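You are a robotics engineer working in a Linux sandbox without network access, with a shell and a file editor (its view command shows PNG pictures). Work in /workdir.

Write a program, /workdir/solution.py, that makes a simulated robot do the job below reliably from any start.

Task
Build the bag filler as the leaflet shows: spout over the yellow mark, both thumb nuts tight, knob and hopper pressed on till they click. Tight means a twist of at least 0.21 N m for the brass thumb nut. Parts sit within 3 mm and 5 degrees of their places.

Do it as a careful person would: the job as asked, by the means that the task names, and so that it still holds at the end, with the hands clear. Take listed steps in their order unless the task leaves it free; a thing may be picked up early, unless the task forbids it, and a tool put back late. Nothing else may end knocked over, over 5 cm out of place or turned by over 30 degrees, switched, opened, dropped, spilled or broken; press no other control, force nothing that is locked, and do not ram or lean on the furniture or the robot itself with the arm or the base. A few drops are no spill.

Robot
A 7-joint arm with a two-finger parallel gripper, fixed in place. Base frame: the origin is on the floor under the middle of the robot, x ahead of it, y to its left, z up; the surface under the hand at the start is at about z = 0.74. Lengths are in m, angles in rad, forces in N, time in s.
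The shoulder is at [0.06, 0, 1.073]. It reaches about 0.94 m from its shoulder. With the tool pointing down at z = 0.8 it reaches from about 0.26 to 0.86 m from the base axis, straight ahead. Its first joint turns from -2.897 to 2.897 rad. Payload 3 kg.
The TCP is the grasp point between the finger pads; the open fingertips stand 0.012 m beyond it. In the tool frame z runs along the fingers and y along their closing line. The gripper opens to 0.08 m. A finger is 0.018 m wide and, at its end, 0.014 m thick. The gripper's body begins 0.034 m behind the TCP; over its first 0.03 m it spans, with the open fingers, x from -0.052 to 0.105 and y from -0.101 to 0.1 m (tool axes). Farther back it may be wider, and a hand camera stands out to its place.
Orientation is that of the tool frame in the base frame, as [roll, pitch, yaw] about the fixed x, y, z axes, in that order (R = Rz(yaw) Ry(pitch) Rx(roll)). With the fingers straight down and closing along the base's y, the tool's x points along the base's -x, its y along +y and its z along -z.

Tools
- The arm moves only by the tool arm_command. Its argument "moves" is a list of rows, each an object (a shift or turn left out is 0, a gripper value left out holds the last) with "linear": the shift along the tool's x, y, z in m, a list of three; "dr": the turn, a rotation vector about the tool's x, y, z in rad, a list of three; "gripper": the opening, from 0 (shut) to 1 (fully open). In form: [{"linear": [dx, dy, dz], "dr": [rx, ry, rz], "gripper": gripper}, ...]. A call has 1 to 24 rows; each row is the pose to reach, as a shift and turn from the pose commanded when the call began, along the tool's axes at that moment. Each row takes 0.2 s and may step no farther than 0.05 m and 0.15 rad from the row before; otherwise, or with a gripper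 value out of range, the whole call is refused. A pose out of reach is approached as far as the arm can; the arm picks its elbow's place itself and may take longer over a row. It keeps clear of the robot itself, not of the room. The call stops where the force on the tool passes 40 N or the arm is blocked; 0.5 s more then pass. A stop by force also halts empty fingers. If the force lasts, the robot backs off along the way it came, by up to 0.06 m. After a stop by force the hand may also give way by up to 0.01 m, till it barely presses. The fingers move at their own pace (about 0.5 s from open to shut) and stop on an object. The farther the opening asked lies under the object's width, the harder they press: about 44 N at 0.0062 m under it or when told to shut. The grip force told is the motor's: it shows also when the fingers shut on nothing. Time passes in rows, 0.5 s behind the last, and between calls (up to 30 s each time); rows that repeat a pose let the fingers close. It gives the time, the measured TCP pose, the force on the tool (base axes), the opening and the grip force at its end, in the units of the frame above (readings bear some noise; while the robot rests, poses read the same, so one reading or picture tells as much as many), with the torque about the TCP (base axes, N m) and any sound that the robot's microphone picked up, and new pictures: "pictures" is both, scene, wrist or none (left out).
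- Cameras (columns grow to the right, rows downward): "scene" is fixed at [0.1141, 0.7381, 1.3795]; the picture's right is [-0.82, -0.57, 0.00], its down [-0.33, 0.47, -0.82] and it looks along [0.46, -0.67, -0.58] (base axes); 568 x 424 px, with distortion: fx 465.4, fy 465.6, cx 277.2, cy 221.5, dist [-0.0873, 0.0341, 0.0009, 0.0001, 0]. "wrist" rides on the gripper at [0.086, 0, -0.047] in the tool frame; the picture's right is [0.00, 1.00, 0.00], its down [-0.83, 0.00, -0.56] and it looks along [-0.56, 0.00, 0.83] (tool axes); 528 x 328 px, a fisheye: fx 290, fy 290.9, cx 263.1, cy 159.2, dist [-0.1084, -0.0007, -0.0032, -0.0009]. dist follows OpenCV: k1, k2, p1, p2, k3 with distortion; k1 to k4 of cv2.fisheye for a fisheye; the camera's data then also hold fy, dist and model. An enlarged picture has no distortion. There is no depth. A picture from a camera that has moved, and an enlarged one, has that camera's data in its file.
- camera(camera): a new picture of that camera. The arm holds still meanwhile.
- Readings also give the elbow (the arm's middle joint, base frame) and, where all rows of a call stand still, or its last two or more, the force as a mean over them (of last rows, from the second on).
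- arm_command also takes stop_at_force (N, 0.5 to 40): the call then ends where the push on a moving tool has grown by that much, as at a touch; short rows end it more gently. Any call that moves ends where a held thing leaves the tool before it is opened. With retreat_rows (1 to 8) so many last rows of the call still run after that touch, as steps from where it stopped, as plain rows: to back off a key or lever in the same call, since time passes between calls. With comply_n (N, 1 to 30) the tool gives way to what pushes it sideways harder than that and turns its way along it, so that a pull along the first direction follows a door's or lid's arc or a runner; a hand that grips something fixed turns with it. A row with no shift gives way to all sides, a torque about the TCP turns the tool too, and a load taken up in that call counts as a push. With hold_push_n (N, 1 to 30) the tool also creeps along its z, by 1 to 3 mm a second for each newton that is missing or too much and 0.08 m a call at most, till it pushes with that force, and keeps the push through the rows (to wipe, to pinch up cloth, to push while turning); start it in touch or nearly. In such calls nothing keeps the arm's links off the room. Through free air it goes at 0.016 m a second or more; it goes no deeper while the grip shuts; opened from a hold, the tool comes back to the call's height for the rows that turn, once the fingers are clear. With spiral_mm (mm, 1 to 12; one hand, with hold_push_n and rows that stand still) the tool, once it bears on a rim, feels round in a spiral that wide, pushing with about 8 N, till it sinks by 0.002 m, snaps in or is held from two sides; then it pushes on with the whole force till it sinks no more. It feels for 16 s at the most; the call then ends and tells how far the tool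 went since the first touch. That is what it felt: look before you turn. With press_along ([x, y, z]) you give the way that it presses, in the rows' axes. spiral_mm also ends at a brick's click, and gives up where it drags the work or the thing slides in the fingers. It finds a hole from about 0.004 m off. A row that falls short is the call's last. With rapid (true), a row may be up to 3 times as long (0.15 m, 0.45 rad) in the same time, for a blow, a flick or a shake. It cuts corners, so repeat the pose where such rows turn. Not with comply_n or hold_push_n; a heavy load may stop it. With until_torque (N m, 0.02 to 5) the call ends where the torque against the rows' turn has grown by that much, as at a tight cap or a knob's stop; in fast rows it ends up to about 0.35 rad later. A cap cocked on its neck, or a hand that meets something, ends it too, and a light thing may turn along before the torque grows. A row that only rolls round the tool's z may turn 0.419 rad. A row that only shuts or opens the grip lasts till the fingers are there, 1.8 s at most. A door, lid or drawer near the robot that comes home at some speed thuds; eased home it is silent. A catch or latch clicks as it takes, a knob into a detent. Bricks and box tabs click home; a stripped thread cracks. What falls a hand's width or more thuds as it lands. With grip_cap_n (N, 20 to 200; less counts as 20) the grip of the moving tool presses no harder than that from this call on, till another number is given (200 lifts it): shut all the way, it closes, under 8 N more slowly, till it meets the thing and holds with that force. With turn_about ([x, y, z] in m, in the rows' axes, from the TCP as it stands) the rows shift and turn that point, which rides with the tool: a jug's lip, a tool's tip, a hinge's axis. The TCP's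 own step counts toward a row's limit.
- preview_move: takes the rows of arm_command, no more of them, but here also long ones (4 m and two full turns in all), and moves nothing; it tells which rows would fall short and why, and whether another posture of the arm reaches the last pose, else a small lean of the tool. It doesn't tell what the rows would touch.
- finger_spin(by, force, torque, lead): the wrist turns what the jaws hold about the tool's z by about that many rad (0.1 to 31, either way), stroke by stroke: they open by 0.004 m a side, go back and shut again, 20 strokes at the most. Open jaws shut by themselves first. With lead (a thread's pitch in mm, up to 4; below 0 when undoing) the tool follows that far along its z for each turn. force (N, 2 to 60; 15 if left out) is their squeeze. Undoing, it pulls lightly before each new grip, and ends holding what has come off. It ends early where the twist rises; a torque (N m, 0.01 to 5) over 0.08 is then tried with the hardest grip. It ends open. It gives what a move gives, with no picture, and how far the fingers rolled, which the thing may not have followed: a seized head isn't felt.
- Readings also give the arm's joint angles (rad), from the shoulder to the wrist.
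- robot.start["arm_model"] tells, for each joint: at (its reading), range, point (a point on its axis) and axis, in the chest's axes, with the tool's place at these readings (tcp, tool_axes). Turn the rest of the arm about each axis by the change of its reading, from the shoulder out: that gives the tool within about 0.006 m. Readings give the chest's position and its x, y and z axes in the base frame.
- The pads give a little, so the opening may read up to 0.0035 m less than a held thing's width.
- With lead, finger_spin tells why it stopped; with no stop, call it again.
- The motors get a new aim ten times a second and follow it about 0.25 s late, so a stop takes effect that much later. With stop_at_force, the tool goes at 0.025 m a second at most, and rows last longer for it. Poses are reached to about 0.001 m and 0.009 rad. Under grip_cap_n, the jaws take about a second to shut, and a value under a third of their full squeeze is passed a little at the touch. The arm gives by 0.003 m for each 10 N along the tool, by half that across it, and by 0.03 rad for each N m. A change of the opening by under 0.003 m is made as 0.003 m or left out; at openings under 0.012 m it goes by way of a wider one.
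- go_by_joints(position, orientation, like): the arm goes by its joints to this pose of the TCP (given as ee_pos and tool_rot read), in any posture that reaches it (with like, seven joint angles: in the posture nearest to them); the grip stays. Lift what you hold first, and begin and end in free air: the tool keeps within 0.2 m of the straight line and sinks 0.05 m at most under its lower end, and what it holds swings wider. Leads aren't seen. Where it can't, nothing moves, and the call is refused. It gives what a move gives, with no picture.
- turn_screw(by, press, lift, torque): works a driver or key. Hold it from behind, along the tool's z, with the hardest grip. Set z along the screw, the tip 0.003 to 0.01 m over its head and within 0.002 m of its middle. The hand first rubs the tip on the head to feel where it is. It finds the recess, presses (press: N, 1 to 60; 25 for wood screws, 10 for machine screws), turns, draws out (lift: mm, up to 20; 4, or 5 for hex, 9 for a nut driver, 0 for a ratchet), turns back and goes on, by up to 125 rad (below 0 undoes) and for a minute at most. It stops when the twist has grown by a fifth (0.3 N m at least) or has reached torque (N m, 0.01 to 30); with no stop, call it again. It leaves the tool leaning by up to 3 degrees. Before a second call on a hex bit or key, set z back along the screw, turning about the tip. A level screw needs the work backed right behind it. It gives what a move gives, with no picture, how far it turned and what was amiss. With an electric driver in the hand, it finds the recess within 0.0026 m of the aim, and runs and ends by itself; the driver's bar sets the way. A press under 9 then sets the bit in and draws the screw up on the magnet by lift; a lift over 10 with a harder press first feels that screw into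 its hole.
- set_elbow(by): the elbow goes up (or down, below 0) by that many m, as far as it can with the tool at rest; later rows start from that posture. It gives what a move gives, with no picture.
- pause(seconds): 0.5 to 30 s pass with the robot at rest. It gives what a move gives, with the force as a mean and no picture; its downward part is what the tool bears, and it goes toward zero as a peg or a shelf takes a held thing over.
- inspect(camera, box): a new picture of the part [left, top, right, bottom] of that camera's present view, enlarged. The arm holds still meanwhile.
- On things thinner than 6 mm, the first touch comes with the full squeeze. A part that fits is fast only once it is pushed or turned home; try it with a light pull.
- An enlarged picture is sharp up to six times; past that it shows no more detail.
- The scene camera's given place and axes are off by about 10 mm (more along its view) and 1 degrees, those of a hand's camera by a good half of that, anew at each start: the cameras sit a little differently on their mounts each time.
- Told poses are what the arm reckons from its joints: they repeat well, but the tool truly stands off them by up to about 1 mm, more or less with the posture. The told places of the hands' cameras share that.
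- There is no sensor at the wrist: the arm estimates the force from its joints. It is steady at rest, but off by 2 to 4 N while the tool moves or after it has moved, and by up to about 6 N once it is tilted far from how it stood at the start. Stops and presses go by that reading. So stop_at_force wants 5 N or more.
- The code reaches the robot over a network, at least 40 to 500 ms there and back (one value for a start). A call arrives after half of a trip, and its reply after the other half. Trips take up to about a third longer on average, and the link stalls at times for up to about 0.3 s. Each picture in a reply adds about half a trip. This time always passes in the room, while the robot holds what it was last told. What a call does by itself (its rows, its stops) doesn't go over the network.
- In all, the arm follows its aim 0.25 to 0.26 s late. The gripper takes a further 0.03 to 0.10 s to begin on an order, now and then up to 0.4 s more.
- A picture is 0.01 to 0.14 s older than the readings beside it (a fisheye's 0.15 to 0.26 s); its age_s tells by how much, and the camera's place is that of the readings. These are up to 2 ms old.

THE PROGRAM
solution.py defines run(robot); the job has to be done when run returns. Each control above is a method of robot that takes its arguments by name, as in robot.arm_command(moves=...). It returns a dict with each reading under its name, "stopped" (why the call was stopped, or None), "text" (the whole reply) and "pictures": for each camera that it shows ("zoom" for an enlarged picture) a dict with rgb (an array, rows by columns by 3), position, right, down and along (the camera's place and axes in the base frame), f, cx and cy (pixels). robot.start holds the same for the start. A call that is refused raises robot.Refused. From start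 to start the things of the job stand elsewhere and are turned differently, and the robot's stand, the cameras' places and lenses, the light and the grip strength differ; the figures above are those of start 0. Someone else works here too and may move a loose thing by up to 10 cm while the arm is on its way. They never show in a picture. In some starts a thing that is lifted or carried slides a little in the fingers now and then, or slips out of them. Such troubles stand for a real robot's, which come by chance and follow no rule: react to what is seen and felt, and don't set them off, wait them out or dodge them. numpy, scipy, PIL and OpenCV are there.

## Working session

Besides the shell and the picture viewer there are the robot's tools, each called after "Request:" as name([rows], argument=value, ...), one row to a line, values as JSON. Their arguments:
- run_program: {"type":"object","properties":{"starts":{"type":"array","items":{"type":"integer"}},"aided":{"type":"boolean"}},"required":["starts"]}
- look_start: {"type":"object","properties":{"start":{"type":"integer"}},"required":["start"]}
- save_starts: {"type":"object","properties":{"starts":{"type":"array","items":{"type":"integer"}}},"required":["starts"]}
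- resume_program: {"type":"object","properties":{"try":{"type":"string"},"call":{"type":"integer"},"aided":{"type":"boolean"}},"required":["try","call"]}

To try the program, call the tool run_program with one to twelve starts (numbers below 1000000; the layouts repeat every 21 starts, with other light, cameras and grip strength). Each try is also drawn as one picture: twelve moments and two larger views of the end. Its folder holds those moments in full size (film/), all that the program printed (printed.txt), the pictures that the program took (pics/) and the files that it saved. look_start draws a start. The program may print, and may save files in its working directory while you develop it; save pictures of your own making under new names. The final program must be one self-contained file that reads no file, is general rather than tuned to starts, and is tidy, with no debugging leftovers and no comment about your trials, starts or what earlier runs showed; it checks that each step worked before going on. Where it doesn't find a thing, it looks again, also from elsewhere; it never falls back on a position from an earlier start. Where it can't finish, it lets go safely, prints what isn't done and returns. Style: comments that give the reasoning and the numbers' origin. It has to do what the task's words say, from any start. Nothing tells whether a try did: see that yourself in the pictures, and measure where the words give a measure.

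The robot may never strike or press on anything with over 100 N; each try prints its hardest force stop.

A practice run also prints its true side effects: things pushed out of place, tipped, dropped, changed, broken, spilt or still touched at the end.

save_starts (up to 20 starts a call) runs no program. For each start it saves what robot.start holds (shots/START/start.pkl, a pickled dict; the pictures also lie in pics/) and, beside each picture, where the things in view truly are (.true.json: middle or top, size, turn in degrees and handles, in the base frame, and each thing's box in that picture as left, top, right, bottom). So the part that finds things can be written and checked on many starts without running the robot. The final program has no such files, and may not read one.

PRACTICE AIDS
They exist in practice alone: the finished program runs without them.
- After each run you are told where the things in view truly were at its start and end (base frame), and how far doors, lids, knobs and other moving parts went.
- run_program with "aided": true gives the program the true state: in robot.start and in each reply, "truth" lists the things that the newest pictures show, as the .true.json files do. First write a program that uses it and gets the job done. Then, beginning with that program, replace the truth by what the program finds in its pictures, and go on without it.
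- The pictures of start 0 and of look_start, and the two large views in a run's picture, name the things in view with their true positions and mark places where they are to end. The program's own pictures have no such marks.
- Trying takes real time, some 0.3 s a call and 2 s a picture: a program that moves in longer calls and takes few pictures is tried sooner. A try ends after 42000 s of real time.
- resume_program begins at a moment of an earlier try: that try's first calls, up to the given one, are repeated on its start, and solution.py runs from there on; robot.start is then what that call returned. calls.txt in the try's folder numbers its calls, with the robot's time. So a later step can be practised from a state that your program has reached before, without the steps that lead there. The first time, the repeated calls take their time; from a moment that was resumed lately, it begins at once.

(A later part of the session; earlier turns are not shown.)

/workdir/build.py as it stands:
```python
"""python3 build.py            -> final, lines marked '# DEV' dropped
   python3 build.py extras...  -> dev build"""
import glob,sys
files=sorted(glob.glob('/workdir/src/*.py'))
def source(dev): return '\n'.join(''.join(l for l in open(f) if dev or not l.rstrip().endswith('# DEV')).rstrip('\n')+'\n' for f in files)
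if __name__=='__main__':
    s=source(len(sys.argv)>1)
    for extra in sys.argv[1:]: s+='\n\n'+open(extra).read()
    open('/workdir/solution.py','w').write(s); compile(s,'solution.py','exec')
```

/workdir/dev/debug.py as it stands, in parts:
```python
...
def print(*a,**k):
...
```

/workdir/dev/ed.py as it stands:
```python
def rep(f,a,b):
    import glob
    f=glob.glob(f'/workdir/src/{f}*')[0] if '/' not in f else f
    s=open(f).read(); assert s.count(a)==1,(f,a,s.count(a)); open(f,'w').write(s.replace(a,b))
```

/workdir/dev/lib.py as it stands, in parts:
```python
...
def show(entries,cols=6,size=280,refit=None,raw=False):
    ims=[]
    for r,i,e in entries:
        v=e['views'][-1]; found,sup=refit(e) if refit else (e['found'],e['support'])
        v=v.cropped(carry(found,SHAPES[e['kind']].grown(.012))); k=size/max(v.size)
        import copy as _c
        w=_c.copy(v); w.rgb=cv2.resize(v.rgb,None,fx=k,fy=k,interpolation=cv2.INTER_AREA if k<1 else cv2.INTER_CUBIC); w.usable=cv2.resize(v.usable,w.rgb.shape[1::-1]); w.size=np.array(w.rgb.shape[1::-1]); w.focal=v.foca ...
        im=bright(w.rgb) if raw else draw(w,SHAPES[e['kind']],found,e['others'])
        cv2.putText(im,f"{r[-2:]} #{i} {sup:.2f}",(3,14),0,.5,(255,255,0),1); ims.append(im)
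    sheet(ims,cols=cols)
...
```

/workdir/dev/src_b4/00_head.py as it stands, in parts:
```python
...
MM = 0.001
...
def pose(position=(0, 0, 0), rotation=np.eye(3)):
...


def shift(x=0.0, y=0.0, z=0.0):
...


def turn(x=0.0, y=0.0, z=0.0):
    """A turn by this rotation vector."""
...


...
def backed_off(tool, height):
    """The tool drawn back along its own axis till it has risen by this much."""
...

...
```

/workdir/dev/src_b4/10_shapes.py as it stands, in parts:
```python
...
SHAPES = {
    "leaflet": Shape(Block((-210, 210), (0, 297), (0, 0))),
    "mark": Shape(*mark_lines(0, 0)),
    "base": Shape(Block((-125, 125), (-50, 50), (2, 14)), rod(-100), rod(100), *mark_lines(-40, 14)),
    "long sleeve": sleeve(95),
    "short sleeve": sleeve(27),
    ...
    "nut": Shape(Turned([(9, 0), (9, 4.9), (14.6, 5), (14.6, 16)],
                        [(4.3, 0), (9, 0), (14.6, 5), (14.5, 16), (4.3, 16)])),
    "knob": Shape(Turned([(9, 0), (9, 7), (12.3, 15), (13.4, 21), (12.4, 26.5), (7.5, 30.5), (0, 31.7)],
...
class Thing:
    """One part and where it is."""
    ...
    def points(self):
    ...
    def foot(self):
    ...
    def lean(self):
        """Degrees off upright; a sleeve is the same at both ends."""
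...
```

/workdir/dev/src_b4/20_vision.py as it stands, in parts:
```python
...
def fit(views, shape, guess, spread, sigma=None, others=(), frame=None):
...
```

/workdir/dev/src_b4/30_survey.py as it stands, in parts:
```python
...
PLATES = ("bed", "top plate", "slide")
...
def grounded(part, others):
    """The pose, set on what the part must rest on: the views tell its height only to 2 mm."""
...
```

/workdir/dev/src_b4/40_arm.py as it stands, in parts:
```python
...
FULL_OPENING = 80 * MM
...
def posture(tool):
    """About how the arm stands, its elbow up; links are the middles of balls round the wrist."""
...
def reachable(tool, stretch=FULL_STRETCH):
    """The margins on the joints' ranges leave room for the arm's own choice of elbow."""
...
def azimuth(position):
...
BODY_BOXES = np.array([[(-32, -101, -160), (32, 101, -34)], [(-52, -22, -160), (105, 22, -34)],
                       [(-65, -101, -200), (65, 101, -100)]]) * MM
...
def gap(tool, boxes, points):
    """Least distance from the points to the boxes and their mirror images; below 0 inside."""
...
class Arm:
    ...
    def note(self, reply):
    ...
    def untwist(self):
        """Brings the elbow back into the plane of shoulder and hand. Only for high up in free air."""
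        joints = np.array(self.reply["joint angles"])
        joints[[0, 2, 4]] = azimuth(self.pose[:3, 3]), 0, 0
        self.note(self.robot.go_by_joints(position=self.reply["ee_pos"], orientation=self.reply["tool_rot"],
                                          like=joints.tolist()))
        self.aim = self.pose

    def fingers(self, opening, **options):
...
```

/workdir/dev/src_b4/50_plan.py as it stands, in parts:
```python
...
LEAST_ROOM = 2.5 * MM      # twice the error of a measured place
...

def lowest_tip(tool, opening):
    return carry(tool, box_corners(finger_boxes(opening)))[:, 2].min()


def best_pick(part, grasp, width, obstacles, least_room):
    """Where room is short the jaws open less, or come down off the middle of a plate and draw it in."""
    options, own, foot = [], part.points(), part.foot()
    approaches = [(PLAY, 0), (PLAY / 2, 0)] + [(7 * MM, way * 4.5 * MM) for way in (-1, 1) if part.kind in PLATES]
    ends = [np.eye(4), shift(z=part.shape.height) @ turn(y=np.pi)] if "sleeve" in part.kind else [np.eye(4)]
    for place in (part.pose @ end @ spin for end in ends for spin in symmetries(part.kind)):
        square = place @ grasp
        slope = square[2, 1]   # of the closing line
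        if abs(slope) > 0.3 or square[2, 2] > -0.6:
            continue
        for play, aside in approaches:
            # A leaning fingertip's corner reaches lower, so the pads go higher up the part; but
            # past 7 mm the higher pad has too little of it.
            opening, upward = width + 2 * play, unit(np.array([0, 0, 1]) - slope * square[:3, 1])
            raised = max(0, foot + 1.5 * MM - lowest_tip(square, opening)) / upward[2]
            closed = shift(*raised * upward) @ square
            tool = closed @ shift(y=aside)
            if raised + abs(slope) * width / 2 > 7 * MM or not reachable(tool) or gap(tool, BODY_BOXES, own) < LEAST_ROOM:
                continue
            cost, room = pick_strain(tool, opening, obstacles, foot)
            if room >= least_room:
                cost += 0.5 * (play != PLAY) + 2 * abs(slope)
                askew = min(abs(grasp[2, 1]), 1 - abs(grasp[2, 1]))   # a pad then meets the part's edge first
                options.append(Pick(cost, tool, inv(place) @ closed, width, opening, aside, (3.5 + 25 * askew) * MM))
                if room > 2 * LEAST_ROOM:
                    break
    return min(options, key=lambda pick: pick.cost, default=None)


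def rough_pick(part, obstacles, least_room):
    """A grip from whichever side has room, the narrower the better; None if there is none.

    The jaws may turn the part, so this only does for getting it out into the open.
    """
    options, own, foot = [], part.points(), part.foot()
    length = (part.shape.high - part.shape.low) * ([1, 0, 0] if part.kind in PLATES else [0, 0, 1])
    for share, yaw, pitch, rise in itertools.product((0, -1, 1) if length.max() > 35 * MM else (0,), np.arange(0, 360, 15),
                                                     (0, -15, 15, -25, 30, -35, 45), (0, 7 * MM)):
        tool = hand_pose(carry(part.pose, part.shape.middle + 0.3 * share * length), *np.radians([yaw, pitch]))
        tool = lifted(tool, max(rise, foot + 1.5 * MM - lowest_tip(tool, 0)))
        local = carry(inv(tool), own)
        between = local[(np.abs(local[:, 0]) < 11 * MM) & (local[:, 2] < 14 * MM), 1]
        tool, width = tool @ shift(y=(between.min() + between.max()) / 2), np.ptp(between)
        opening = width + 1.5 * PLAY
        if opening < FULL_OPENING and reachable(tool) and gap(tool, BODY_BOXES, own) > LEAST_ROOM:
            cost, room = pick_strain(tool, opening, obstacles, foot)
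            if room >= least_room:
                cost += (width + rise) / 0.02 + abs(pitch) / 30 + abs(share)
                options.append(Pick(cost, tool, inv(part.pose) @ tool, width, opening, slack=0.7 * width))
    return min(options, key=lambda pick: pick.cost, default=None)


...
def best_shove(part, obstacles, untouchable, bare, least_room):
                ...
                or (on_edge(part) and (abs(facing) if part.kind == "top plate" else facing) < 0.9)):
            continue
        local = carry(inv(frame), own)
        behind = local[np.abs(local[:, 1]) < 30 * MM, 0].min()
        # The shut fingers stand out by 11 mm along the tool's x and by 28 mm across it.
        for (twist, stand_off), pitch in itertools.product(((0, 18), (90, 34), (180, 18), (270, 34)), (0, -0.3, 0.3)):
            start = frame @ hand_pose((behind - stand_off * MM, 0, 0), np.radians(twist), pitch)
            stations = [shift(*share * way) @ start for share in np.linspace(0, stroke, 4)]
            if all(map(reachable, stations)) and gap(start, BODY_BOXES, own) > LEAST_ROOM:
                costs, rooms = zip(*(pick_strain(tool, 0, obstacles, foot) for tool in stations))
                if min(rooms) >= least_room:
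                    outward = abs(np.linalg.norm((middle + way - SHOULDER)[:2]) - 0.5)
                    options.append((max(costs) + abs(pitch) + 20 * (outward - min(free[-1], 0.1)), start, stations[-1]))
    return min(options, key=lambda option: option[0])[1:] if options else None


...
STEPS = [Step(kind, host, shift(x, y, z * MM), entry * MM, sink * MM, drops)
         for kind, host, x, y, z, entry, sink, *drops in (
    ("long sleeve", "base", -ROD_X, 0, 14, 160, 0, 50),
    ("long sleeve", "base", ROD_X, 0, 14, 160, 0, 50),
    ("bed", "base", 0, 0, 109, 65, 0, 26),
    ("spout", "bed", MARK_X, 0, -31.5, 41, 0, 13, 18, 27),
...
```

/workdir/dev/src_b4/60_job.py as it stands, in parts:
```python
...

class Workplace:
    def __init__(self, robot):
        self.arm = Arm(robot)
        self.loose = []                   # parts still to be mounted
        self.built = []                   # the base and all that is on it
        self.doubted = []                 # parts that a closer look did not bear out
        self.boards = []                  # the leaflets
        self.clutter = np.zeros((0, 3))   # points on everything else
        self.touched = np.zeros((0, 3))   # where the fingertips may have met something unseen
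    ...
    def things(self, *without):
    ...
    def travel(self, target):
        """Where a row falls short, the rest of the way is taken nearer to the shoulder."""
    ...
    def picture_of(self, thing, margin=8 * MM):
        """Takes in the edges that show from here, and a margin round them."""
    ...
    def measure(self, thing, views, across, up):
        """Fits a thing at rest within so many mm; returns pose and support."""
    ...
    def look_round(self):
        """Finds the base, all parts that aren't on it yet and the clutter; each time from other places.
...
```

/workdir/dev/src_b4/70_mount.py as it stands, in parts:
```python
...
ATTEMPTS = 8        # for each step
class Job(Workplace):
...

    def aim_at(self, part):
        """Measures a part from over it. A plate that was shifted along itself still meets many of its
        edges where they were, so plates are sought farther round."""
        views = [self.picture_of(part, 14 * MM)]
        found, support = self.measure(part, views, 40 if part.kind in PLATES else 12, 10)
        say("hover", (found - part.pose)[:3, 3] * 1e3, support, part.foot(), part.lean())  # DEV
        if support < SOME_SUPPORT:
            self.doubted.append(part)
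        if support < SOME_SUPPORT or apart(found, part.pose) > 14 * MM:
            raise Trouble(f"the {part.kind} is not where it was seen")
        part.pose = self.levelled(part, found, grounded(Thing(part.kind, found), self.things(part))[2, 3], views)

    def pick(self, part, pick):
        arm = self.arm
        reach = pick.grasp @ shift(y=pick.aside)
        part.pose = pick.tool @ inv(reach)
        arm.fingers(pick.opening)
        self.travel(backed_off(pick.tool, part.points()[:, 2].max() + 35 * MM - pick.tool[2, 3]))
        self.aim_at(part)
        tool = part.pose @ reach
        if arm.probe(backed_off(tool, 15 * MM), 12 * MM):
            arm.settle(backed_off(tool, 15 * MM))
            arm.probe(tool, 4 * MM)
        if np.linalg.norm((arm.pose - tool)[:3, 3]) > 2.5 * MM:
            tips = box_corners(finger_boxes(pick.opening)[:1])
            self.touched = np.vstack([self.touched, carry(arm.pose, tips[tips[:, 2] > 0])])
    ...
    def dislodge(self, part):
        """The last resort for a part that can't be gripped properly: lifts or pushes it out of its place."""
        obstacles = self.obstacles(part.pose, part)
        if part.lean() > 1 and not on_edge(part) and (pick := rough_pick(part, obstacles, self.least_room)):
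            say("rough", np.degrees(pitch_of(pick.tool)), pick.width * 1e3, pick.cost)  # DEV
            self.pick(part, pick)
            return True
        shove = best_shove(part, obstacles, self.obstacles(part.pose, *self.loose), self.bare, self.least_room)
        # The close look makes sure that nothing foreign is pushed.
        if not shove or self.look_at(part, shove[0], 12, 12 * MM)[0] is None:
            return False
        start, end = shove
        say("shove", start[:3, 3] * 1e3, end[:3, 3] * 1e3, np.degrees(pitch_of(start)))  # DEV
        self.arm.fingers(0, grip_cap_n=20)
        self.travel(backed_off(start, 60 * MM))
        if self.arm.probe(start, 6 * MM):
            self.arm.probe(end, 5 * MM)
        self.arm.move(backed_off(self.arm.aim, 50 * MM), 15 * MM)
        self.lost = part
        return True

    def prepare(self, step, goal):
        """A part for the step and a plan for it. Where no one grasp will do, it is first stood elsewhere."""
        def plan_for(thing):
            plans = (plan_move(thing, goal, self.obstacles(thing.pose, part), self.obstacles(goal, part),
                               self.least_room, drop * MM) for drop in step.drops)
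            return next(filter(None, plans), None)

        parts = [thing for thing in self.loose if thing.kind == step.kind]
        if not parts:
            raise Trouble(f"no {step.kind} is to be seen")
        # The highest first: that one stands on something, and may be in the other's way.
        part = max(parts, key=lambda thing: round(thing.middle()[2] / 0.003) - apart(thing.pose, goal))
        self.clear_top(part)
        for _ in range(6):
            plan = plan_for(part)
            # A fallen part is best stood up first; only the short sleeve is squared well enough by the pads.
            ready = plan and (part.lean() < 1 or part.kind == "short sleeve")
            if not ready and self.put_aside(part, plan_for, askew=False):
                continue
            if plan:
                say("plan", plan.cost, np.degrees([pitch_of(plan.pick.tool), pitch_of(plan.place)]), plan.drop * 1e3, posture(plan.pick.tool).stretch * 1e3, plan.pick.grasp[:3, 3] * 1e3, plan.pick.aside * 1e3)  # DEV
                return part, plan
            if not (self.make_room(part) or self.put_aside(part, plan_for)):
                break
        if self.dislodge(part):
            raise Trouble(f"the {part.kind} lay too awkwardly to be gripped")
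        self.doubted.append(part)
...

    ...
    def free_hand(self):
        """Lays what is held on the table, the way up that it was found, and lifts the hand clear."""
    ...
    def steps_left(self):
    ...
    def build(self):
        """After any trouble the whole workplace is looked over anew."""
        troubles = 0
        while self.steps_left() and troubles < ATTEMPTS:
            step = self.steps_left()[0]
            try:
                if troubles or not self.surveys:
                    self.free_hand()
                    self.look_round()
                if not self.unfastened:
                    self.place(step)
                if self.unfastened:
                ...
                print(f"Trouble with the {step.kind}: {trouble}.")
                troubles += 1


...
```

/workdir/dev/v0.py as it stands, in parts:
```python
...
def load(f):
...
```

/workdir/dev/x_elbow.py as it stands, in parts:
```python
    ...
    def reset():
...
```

```bash
cd /workdir; cat > /tmp/e.py <<'E'
exec(open('/workdir/dev/ed.py').read())
rep('40','''        """Brings the elbow back into the plane of shoulder and hand. Only for high up in free air."""
        joints = np.array(self.reply["joint angles"])
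        joints[[0, 2, 4]] = azimuth(self.pose[:3, 3]), 0, 0
        self.note(self.robot.go_by_joints(position=self.reply["ee_pos"], orientation=self.reply["tool_rot"],
                                          like=joints.tolist()))
        self.aim = self.pose
''','''        """Brings the elbow back towards the plane of shoulder and hand. Only for high up in free air."""
        joints, plain = np.array([self.reply["joint angles"]] * 2)
        plain[[0, 2, 4, 6]] = azimuth(self.pose[:3, 3]), 0, 0, posture(self.pose).joint7
        say("untwist", joints * 100, plain * 100, self.pose[:3, 3] * 1e3, self.pose[:3, 2] * 100)  # DEV
        for share in (1, 0.5, 0.25):
            with contextlib.suppress(self.robot.Refused):
                self.note(self.robot.go_by_joints(position=self.reply["ee_pos"], orientation=self.reply["tool_rot"],
                                                  like=(joints + share * (plain - joints)).tolist()))
                self.aim = self.pose
                say("untwisted", share, np.array(self.reply["joint angles"]) * 100)  # DEV
                return
''')
rep('00','import copy\n','import contextlib\nimport copy\n')
rep('10','''[(4.3, 0), (9, 0), (14.6, 5), (14.5, 16), (4.3, 16)]''','''[(5.25, 0), (4.25, 1), (8.9, 0.3), (14.6, 5), (14.5, 16), (4.3, 16)]''')
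rep('50','''def lowest_tip(tool, opening):''','''def hovering(tool, points):
    """Where the hand stands to measure the part that these points are on, before it grips there."""
    return backed_off(tool, points[:, 2].max() + 35 * MM - tool[2, 3])


def can_grip_from(tool, points):
    return reachable(tool) and reachable(hovering(tool, points)) and gap(tool, BODY_BOXES, points) >= LEAST_ROOM


def lowest_tip(tool, opening):''')
rep('50','''> 7 * MM or not reachable(tool) or gap(tool, BODY_BOXES, own) < LEAST_ROOM:''','''> 7 * MM or not can_grip_from(tool, own):''')
rep('50','''opening < FULL_OPENING and reachable(tool) and gap(tool, BODY_BOXES, own) > LEAST_ROOM:''','''opening < FULL_OPENING and can_grip_from(tool, own):''')
rep('50','''all(map(reachable, stations)) and gap(start, BODY_BOXES, own) > LEAST_ROOM:''','''all(map(reachable, stations)) and can_grip_from(start, own):''')
rep('70','''        self.travel(backed_off(start, 60 * MM))
''','''        self.travel(hovering(start, part.points()))
''')
rep('70','''self.travel(backed_off(pick.tool, part.points()[:, 2].max() + 35 * MM - pick.tool[2, 3]))''','''self.travel(hovering(pick.tool, part.points()))''')
rep('60','''class Workplace:''','''class WrongWayUp(Trouble):
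    """A close look has put right what the survey told, so only the plan has to be made anew."""


class Workplace:''')
rep('70','''        views = [self.picture_of(part, 14 * MM)]
        found, support = self.measure(part, views, 40 if part.kind in PLATES else 12, 10)
        say("hover", (found - part.pose)[:3, 3] * 1e3, support, part.foot(), part.lean())  # DEV
''','''        views = [self.picture_of(part, 14 * MM)]
        found, support = self.measure(part, views, 40 if part.kind in PLATES else 12, 10)
        say("hover", (found - part.pose)[:3, 3] * 1e3, support, part.foot(), part.lean())  # DEV
        if part.kind == "nut" and abs(found[2, 2]) > 0.9:
            self.check_way_up(part, found, support, views)
''')
rep('70','''    def aim_at(self, part):''','''    def check_way_up(self, nut, found, support, views):
        """A nut's wheel looks the same from both sides, but stands 5 mm higher when the neck is down."""
        others = self.things(nut)

        def rating(place, support):
            return support - abs(grounded(Thing("nut", place), others) - place)[2, 3] / (25 * MM)

        before, nut.pose = nut.pose, nut.pose @ shift(z=nut.shape.height) @ turn(y=np.pi)
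        rival, rival_support = self.measure(nut, views, 12, 10)
        say("way up", rating(found, support), rating(rival, rival_support))  # DEV
        if rating(rival, rival_support) > max(rating(found, support), 0.45):
            nut.pose = grounded(Thing("nut", rival), others)
            raise WrongWayUp("it lies the other way up")
        nut.pose = before

    def aim_at(self, part):''')
rep('70','''        troubles = 0
        while self.steps_left() and troubles < ATTEMPTS:
            step = self.steps_left()[0]
            try:
                if troubles or not self.surveys:
                    self.free_hand()
                    self.look_round()
''','''        troubles, unsure = 0, True
        while self.steps_left() and troubles < ATTEMPTS:
            step = self.steps_left()[0]
            try:
                if unsure:
                    self.free_hand()
                    self.look_round()
                    unsure = False
''')
rep('70','''                troubles += 1
''','''                troubles, unsure = troubles + 1, not isinstance(trouble, WrongWayUp)
''')
rep('70','''        if not parts:
            raise''','''        if not parts:
            self.doubted = []
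            raise''')
E
python3 /tmp/e.py; cat > /tmp/a.py <<'E'
exec(open('/workdir/dev/lib.py').read())
inv_,up=pickle.load(open('/tmp/nuts.pkl','rb')); S=SHAPES['nut']
def rating(place, support): return support - abs(grounded(Thing("nut", place), []) - place)[2, 3] / (25 * MM)
for e in inv_+up:
    g=e['guess']; a=fit(e['views'],S,g,e['spread'],others=e['others'],frame=e['frame']); b=fit(e['views'],S,g@shift(z=.016)@turn(y=np.pi),e['spread'],others=e['others'],frame=e['frame'])
    print(f"{a[1]:.2f} {b[1]:.2f} -> {rating(*a):.2f} {rating(*b):.2f}  z {(a[0][2,3]-.74)*1e3:.1f} {(b[0][2,3]-.756)*1e3:.1f}")
E
OMP_NUM_THREADS=1 python3 /tmp/a.py
```

```text
0.70 0.71 -> 0.52 0.69  z -4.6 0.5
0.73 0.81 -> 0.54 0.80  z -4.8 0.2
0.66 0.77 -> 0.47 0.77  z -4.8 0.0
0.90 0.47 -> 0.89 0.33  z -0.2 4.4
1.00 0.51 -> 1.00 0.37  z -0.0 4.6
0.87 0.45 -> 0.86 0.39  z 0.3 6.5
0.89 0.37 -> 0.88 0.22  z -0.2 4.4
0.90 0.44 -> 0.90 0.30  z 0.2 4.4
0.91 0.40 -> 0.90 0.30  z 0.3 5.5
0.77 0.38 -> 0.75 0.32  z 0.4 6.3
0.80 0.45 -> 0.73 0.38  z 1.7 6.2
0.89 0.47 -> 0.89 0.39  z -0.0 6.1
0.85 0.45 -> 0.85 0.35  z -0.0 5.5
0.92 0.58 -> 0.91 0.46  z 0.1 5.0
0.83 0.52 -> 0.82 0.46  z 0.3 6.7
```

```bash
cd /workdir; ls dev/w*.pkl | tr '\n' ' '; export OMP_NUM_THREADS=1; (python3 dev/t_mock.py 22 23 24 25 26 27 > /tmp/m1 2>&1 &  python3 dev/t_mock.py 28 31 33 35 37 39 > /tmp/m2 2>&1; wait); cat /tmp/m1 /tmp/m2 | sed 's/np.float64//g; s/carry.*far/far/' | cut -c1-330
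```

```text
dev/w0.pkl dev/w10.pkl dev/w12.pkl dev/w13.pkl dev/w14.pkl dev/w15.pkl dev/w17.pkl dev/w18.pkl dev/w22.pkl dev/w23.pkl dev/w24.pkl dev/w25.pkl dev/w26.pkl dev/w27.pkl dev/w28.pkl dev/w3.pkl dev/w31.pkl dev/w33.pkl dev/w35.pkl dev/w37.pkl dev/w39.pkl dev/w4.pkl dev/w5.pkl dev/w8.pkl dev/world0.pkl dev/world10.pkl dev/world12.pkl dev/world13.pkl dev/world14.pkl dev/world15.pkl dev/world17.pkl dev/world18.pkl dev/world3.pkl dev/world4.pkl dev/world5.pkl dev/world8.pkl 22 lon0/0d36(c3.1 [ 0.  0. 93.] a0) lon0/0d36(c3.1 [-0.  0. 93.] a0) bed20/20(c3.0 [20.  0. 16.] a0) spo30/30d13(c3.0 [ 0.  0. 46.] a0) sho0/0 sho0/0 sli10/10 top25/25(c3.7 [-65.   0.  16.] a5) nut-5/-5 nut-15/-15 kno0/0 hop0/0 lid0/0 | left 0 calls 255 sim 616 gap 0.0023 slide far 0.711 cpu 89 MB 105
23 lon0/0d36(c3.3 [ 0. -0. 93.] a0) lon0/0d36(c3.1 [ 0.  0. 93.] a0) bed0/0 spo30/30d13(c3.0 [-0.  0. 46.] a0) sho0/0 sho-5/-5 sli0/0 top0/0 nut0/0 nut5/5 kno-5/-5 hop0/0 lid0/0 | left 0 calls 254 sim 607 gap 0.003 long sleeve far 0.707 cpu 79 MB 106
24 lon0/0d36(c3.1 [ 0. -0. 93.] a0) lon0/0d36(c3.1 [ 0.  0. 93.] a0) bed0/0 spo-30/-30d13(c2.9 [ 0.  0. 46.] a0) sho0/0 sho0/0 sli0/0 top0/0 nut-10/-10 nut0/0 kno0/0 hop0/0 lid0/0 | left 0 calls 254 sim 610 gap 0.003 long sleeve far 0.694 cpu 72 MB 106
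25 lon0/0d36(c3.1 [ 0. -0. 93.] a0) lon0/0d36(c3.1 [-0.  0. 93.] a0) bed20/20(c3.9 [20.  0. 16.] a0) spo-30/-30d13(c3.0 [ 0. -0. 46.] a0) sho-5/-5 sho-10/-10 ASIDE-hop[-0. -0. -0.] sli-5/-5 top0/0 nut0/0 nut-5/-5 kno0/0 hop0/0 lid0/0 | left 0 calls 269 sim 632 gap 0.0028 bed far 0.663 cpu 119 MB 106
26 lon0/0d36(c3.1 [-0.  0. 93.] a0) lon0/0d36(c3.1 [-0.  0. 93.] a0) bed10/10d25(c4.5 [65. -0. 15.] a0) spo-30/-30d13(c3.0 [-0.  0. 46.] a0) sho-5/-5 sho-15/75(c4.3 [ 5.  0. 22.] a0) sli0/0(c1.1 [-30.  -0.  27.] a5) top0/0 nut-10/-10 nut-5/-5 kno-15/-15 hop0/0 lid0/0 | left 0 calls 252 sim 605 gap 0.0026 bed far 0.699 cpu 85 MB 
27 lon-10/-10d36(c3.8 [-0.  0. 93.] a0) lon0/0d36(c3.1 [-0.  0. 93.] a0) bed0/0 spo-30/-30d13(c3.0 [ 0.  0. 46.] a0) sho0/0 sho40/40 sli5/5 top20/20 nut0/0 nut5/5 kno-5/-5 hop0/0 lid0/0 | left 0 calls 256 sim 616 gap 0.0029 long sleeve far 0.709 cpu 67 MB 107
28 lon0/0d36(c3.1 [-0.  0. 93.] a0) lon0/0d36(c3.1 [ 0.  0. 93.] a0) bed15/15 spo35/35d13(c3.0 [ 0.  0. 46.] a0) sho0/0 sho0/0 sli10/10 top0/0 nut-5/-5 nut0/0 kno-10/-10 hop0/0 lid0/0 | left 0 calls 257 sim 613 gap 0.003 long sleeve far 0.678 cpu 92 MB 105
31 lon0/0d36(c3.1 [ 0. -0. 93.] a0) lon0/0d36(c3.1 [-0.  0. 93.] a0) bed0/0 spo-30/-30d13(c3.0 [-0.  0. 46.] a0) sho-5/-5 ASIDE-top[10.  0. 10.] ASIDE-sho[30. -0. 15.] sho35/-55 sli5/5 top0/0 nut-5/-5 nut-10/-10 kno0/0 hop0/0 lid0/0 | left 0 calls 281 sim 658 gap 0.003 long sleeve far 0.704 cpu 115 MB 106
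33 lon-15/-15d35(c4.2 [ 0.  0. 93.] a0) lon0/0d36(c3.1 [ 0.  0. 93.] a0) bed5/5 spo-30/-30d13(c3.0 [ 0. -0. 46.] a0) sho-30/-30 sho-10/-10 sli10/10 top0/0 nut-5/-5 nut-5/-5 kno-5/-5 hop0/0 lid0/0 | left 0 calls 252 sim 593 gap 0.0026 long sleeve far 0.714 cpu 73 MB 106
35 lon-10/-10d36(c3.9 [-0. -0. 93.] a0) lon-5/-5d36(c3.6 [ 0. -0. 93.] a0) bed5/5d11(c3.3 [ 0.  0. 14.] a-5) spo-30/-30d13(c3.0 [ 0.  0. 46.] a0) sho0/0 sho0/0 sli0/0 top0/0 nut-10/-10 nut0/0 kno-10/-10 hop-10/-10 lid0/0 | left 0 calls 256 sim 600 gap 0.0029 long sleeve far 0.714 cpu 77 MB 106
37 lon0/0d36(c3.2 [ 0. -0. 93.] a0) lon-10/-10d36(c4.0 [ 0. -0. 93.] a0) bed0/0 spo30/30d13(c3.0 [ 0.  0. 46.] a0) sho0/0 sho0/0 sli10/10 top15/15 nut5/5 nut5/5 kno0/0 hop0/0 lid0/0 | left 0 calls 255 sim 616 gap 0.0029 long sleeve far 0.714 cpu 73 MB 106
39 lon-5/-5d36(c3.5 [ 0. -0. 93.] a0) lon0/0d36(c3.1 [-0. -0. 93.] a0) bed0/0d20(c3.0 [35.  0. 14.] a0) spo30/30d13(c3.0 [-0.  0. 46.] a0) sho0/0 sho0/0 sli0/0 top0/0 nut-5/-5 ASIDE-nut[-15.   8. -15.] nut0/0 kno0/0 hop0/0 lid0/0 | left 0 calls 263 sim 622 gap 0.003 long sleeve far 0.709 cpu 76 MB 109
```

```bash
cd /workdir; grep -c "check_way_up" src/70_mount.py
cat > dev/r117.py <<'E'
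RESUME=('019_start117',431)
STEPS[:]=STEPS[:6]
E
python3 build.py dev/debug.py dev/r117.py; ls runs | tail -3
```

```text
2
019_start117
019_start119
019_start121
```

Request:
resume_program(try="019_start117", call=431)

```text
start 117: the program ran to its end; ended at 1012 s after 68 calls; force stops 0; side effects: none; picture: runs/020_start117/film.png
truly, at the start (base frame, m): filler base middle [0.575, 0.305, 0.827], turned -90.0 degrees; long sleeve middle [0.776, 0.458, 0.795], turned 85.0 degrees; short sleeve middle [0.761, 0.422, 0.761], turned 12.0 degrees; long sleeve middle [0.759, 0.279, 0.795], turned 85.0 degrees; short sleeve middle [0.656, 0.637, 0.763], turned 176.0 degrees; white slide bed middle [0.498, 0.499, 0.748], turned 12.0 degrees; steel spout middle [0.631, -0.014, 0.76], turned 103.0 degrees; green portion slide middle [0.614, 0.111, 0.756], turned 180.0 degrees; grey top plate middle [0.584, 0.612, 0.745], turned 6.0 degrees; green hopper lid middle [0.417, 0.05, 0.756], turned -86.0 degrees; brass thumb nut middle [0.699, 0.437, 0.748], turned -148.0 degrees; brass thumb nut middle [0.683, 0.336, 0.748], turned 38.0 degrees; red slide knob middle [0.456, 0.241, 0.756], turned -179.0 degrees; hopper middle [0.852, 0.025, 0.779], turned 109.0 degrees; peg board middle [0.768, 0.369, 0.755], turned -95.0 degrees
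truly, at the end (base frame, m): filler base middle [0.575, 0.305, 0.827], turned -90.0 degrees; long sleeve middle [0.575, 0.405, 0.801], turned 52.0 degrees; short sleeve middle [0.575, 0.405, 0.873], turned 101.0 degrees; long sleeve middle [0.575, 0.206, 0.801], turned 53.0 degrees; short sleeve middle [0.575, 0.206, 0.873], turned -52.0 degrees; white slide bed middle [0.574, 0.306, 0.857], turned -90.0 degrees; steel spout middle [0.574, 0.346, 0.837], turned 90.0 degrees; green portion slide middle [0.614, 0.111, 0.756], turned 180.0 degrees; grey top plate middle [0.584, 0.612, 0.745], turned 6.0 degrees; green hopper lid middle [0.417, 0.05, 0.756], turned -86.0 degrees; brass thumb nut middle [0.699, 0.437, 0.748], turned -148.0 degrees; brass thumb nut middle [0.683, 0.336, 0.748], turned 38.0 degrees; red slide knob middle [0.456, 0.241, 0.756], turned -179.0 degrees; hopper middle [0.852, 0.025, 0.779], turned 109.0 degrees; peg board middle [0.768, 0.369, 0.755], turned -95.0 degrees
The bag filler is built. | END real 3398
```

```bash
cd /workdir; cut -c1-260 runs/020_start117/log.txt
```

```text
   untwist [-60.7 31.6 132.3 186.4 -15.7 95.8 -56.7] [64.3 31.6 0.0 186.4 0.0 95.8 -75.0] [565.2 378.6 1130.5] [7.5 28.4 -95.6] #-1
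     > 435 go_by_joints 
   untwisted 1 [41.4 9.8 19.2 186.2 20.9 96.7 -80.6] #-1
SURVEY call 469 sim 931 cpu 33 real 3155 [-2.0 -1.9 -0.5 -1.9 5.4 7.6] sho[653 550 750]L90r1.6 bas[574 306 828]r0.0 lon[574 406 801]r0.0 lon[574 206 801]r0.0 bed[573 306 857]r0.0 spo[573 346 837]r0.0 sho[574 406 872]r0.0
SHORT SLEEVE call 469 sim 931 cpu 33 real 3155
   plan 3.03 [35.0 -55.0] 0 705 [-6.5 0.0 27.0] 0 #-1
   look base [-0.8 0.6 -1.6 -0.0 0.0 7.5] 0.777 #0
   host [1.7 -1.5 -0.0 -0.0 0.0 3.0] #1
   hover [0.2 -0.4 -2.2] 0.83 0.74 90 #2
   grip 17.7 30.8 [-0.5 -1.3 -0.1] [0.3 -0.0 -0.8 -4.5 0.1 1.3] #3
   first [-1.6 -0.1 2.0 -0.0 -11.1 0.0] 0.91 2.9 #6
   slide [0.9 0.3 0.3 -0.0 0.6 0.0] 0.833 1.02 #9
     > 493 arm_command stopped in row 5: FORCE
   down [0.5 0.2 0.3] [-2.3 -2.0 6.8] #9
   look short sleeve [-0.8 0.3 -0.5 -0.0 0.0 0.0] 0.86 #10
   check [-0.3 0.0 -0.0 0.0 0.0 0.0] #11
The bag filler is built.
END real 3398
```

```bash
cd /workdir; python3 build.py dev/debug.py; rm -rf dev/src_b5; cp -r src dev/src_b5; tail -3 solution.py | cut -c1-100; grep -c INJ solution.py
```

```text
        print('END real',round(_t.time()-_T0))
        _b.print(' | '.join(_TAIL)[-420:])
        for n,o in(('fits',_LOG),('states',_STATES),('surveys',_SURV)): _pk.dump(o,open(n+'.pkl','wb
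0
```

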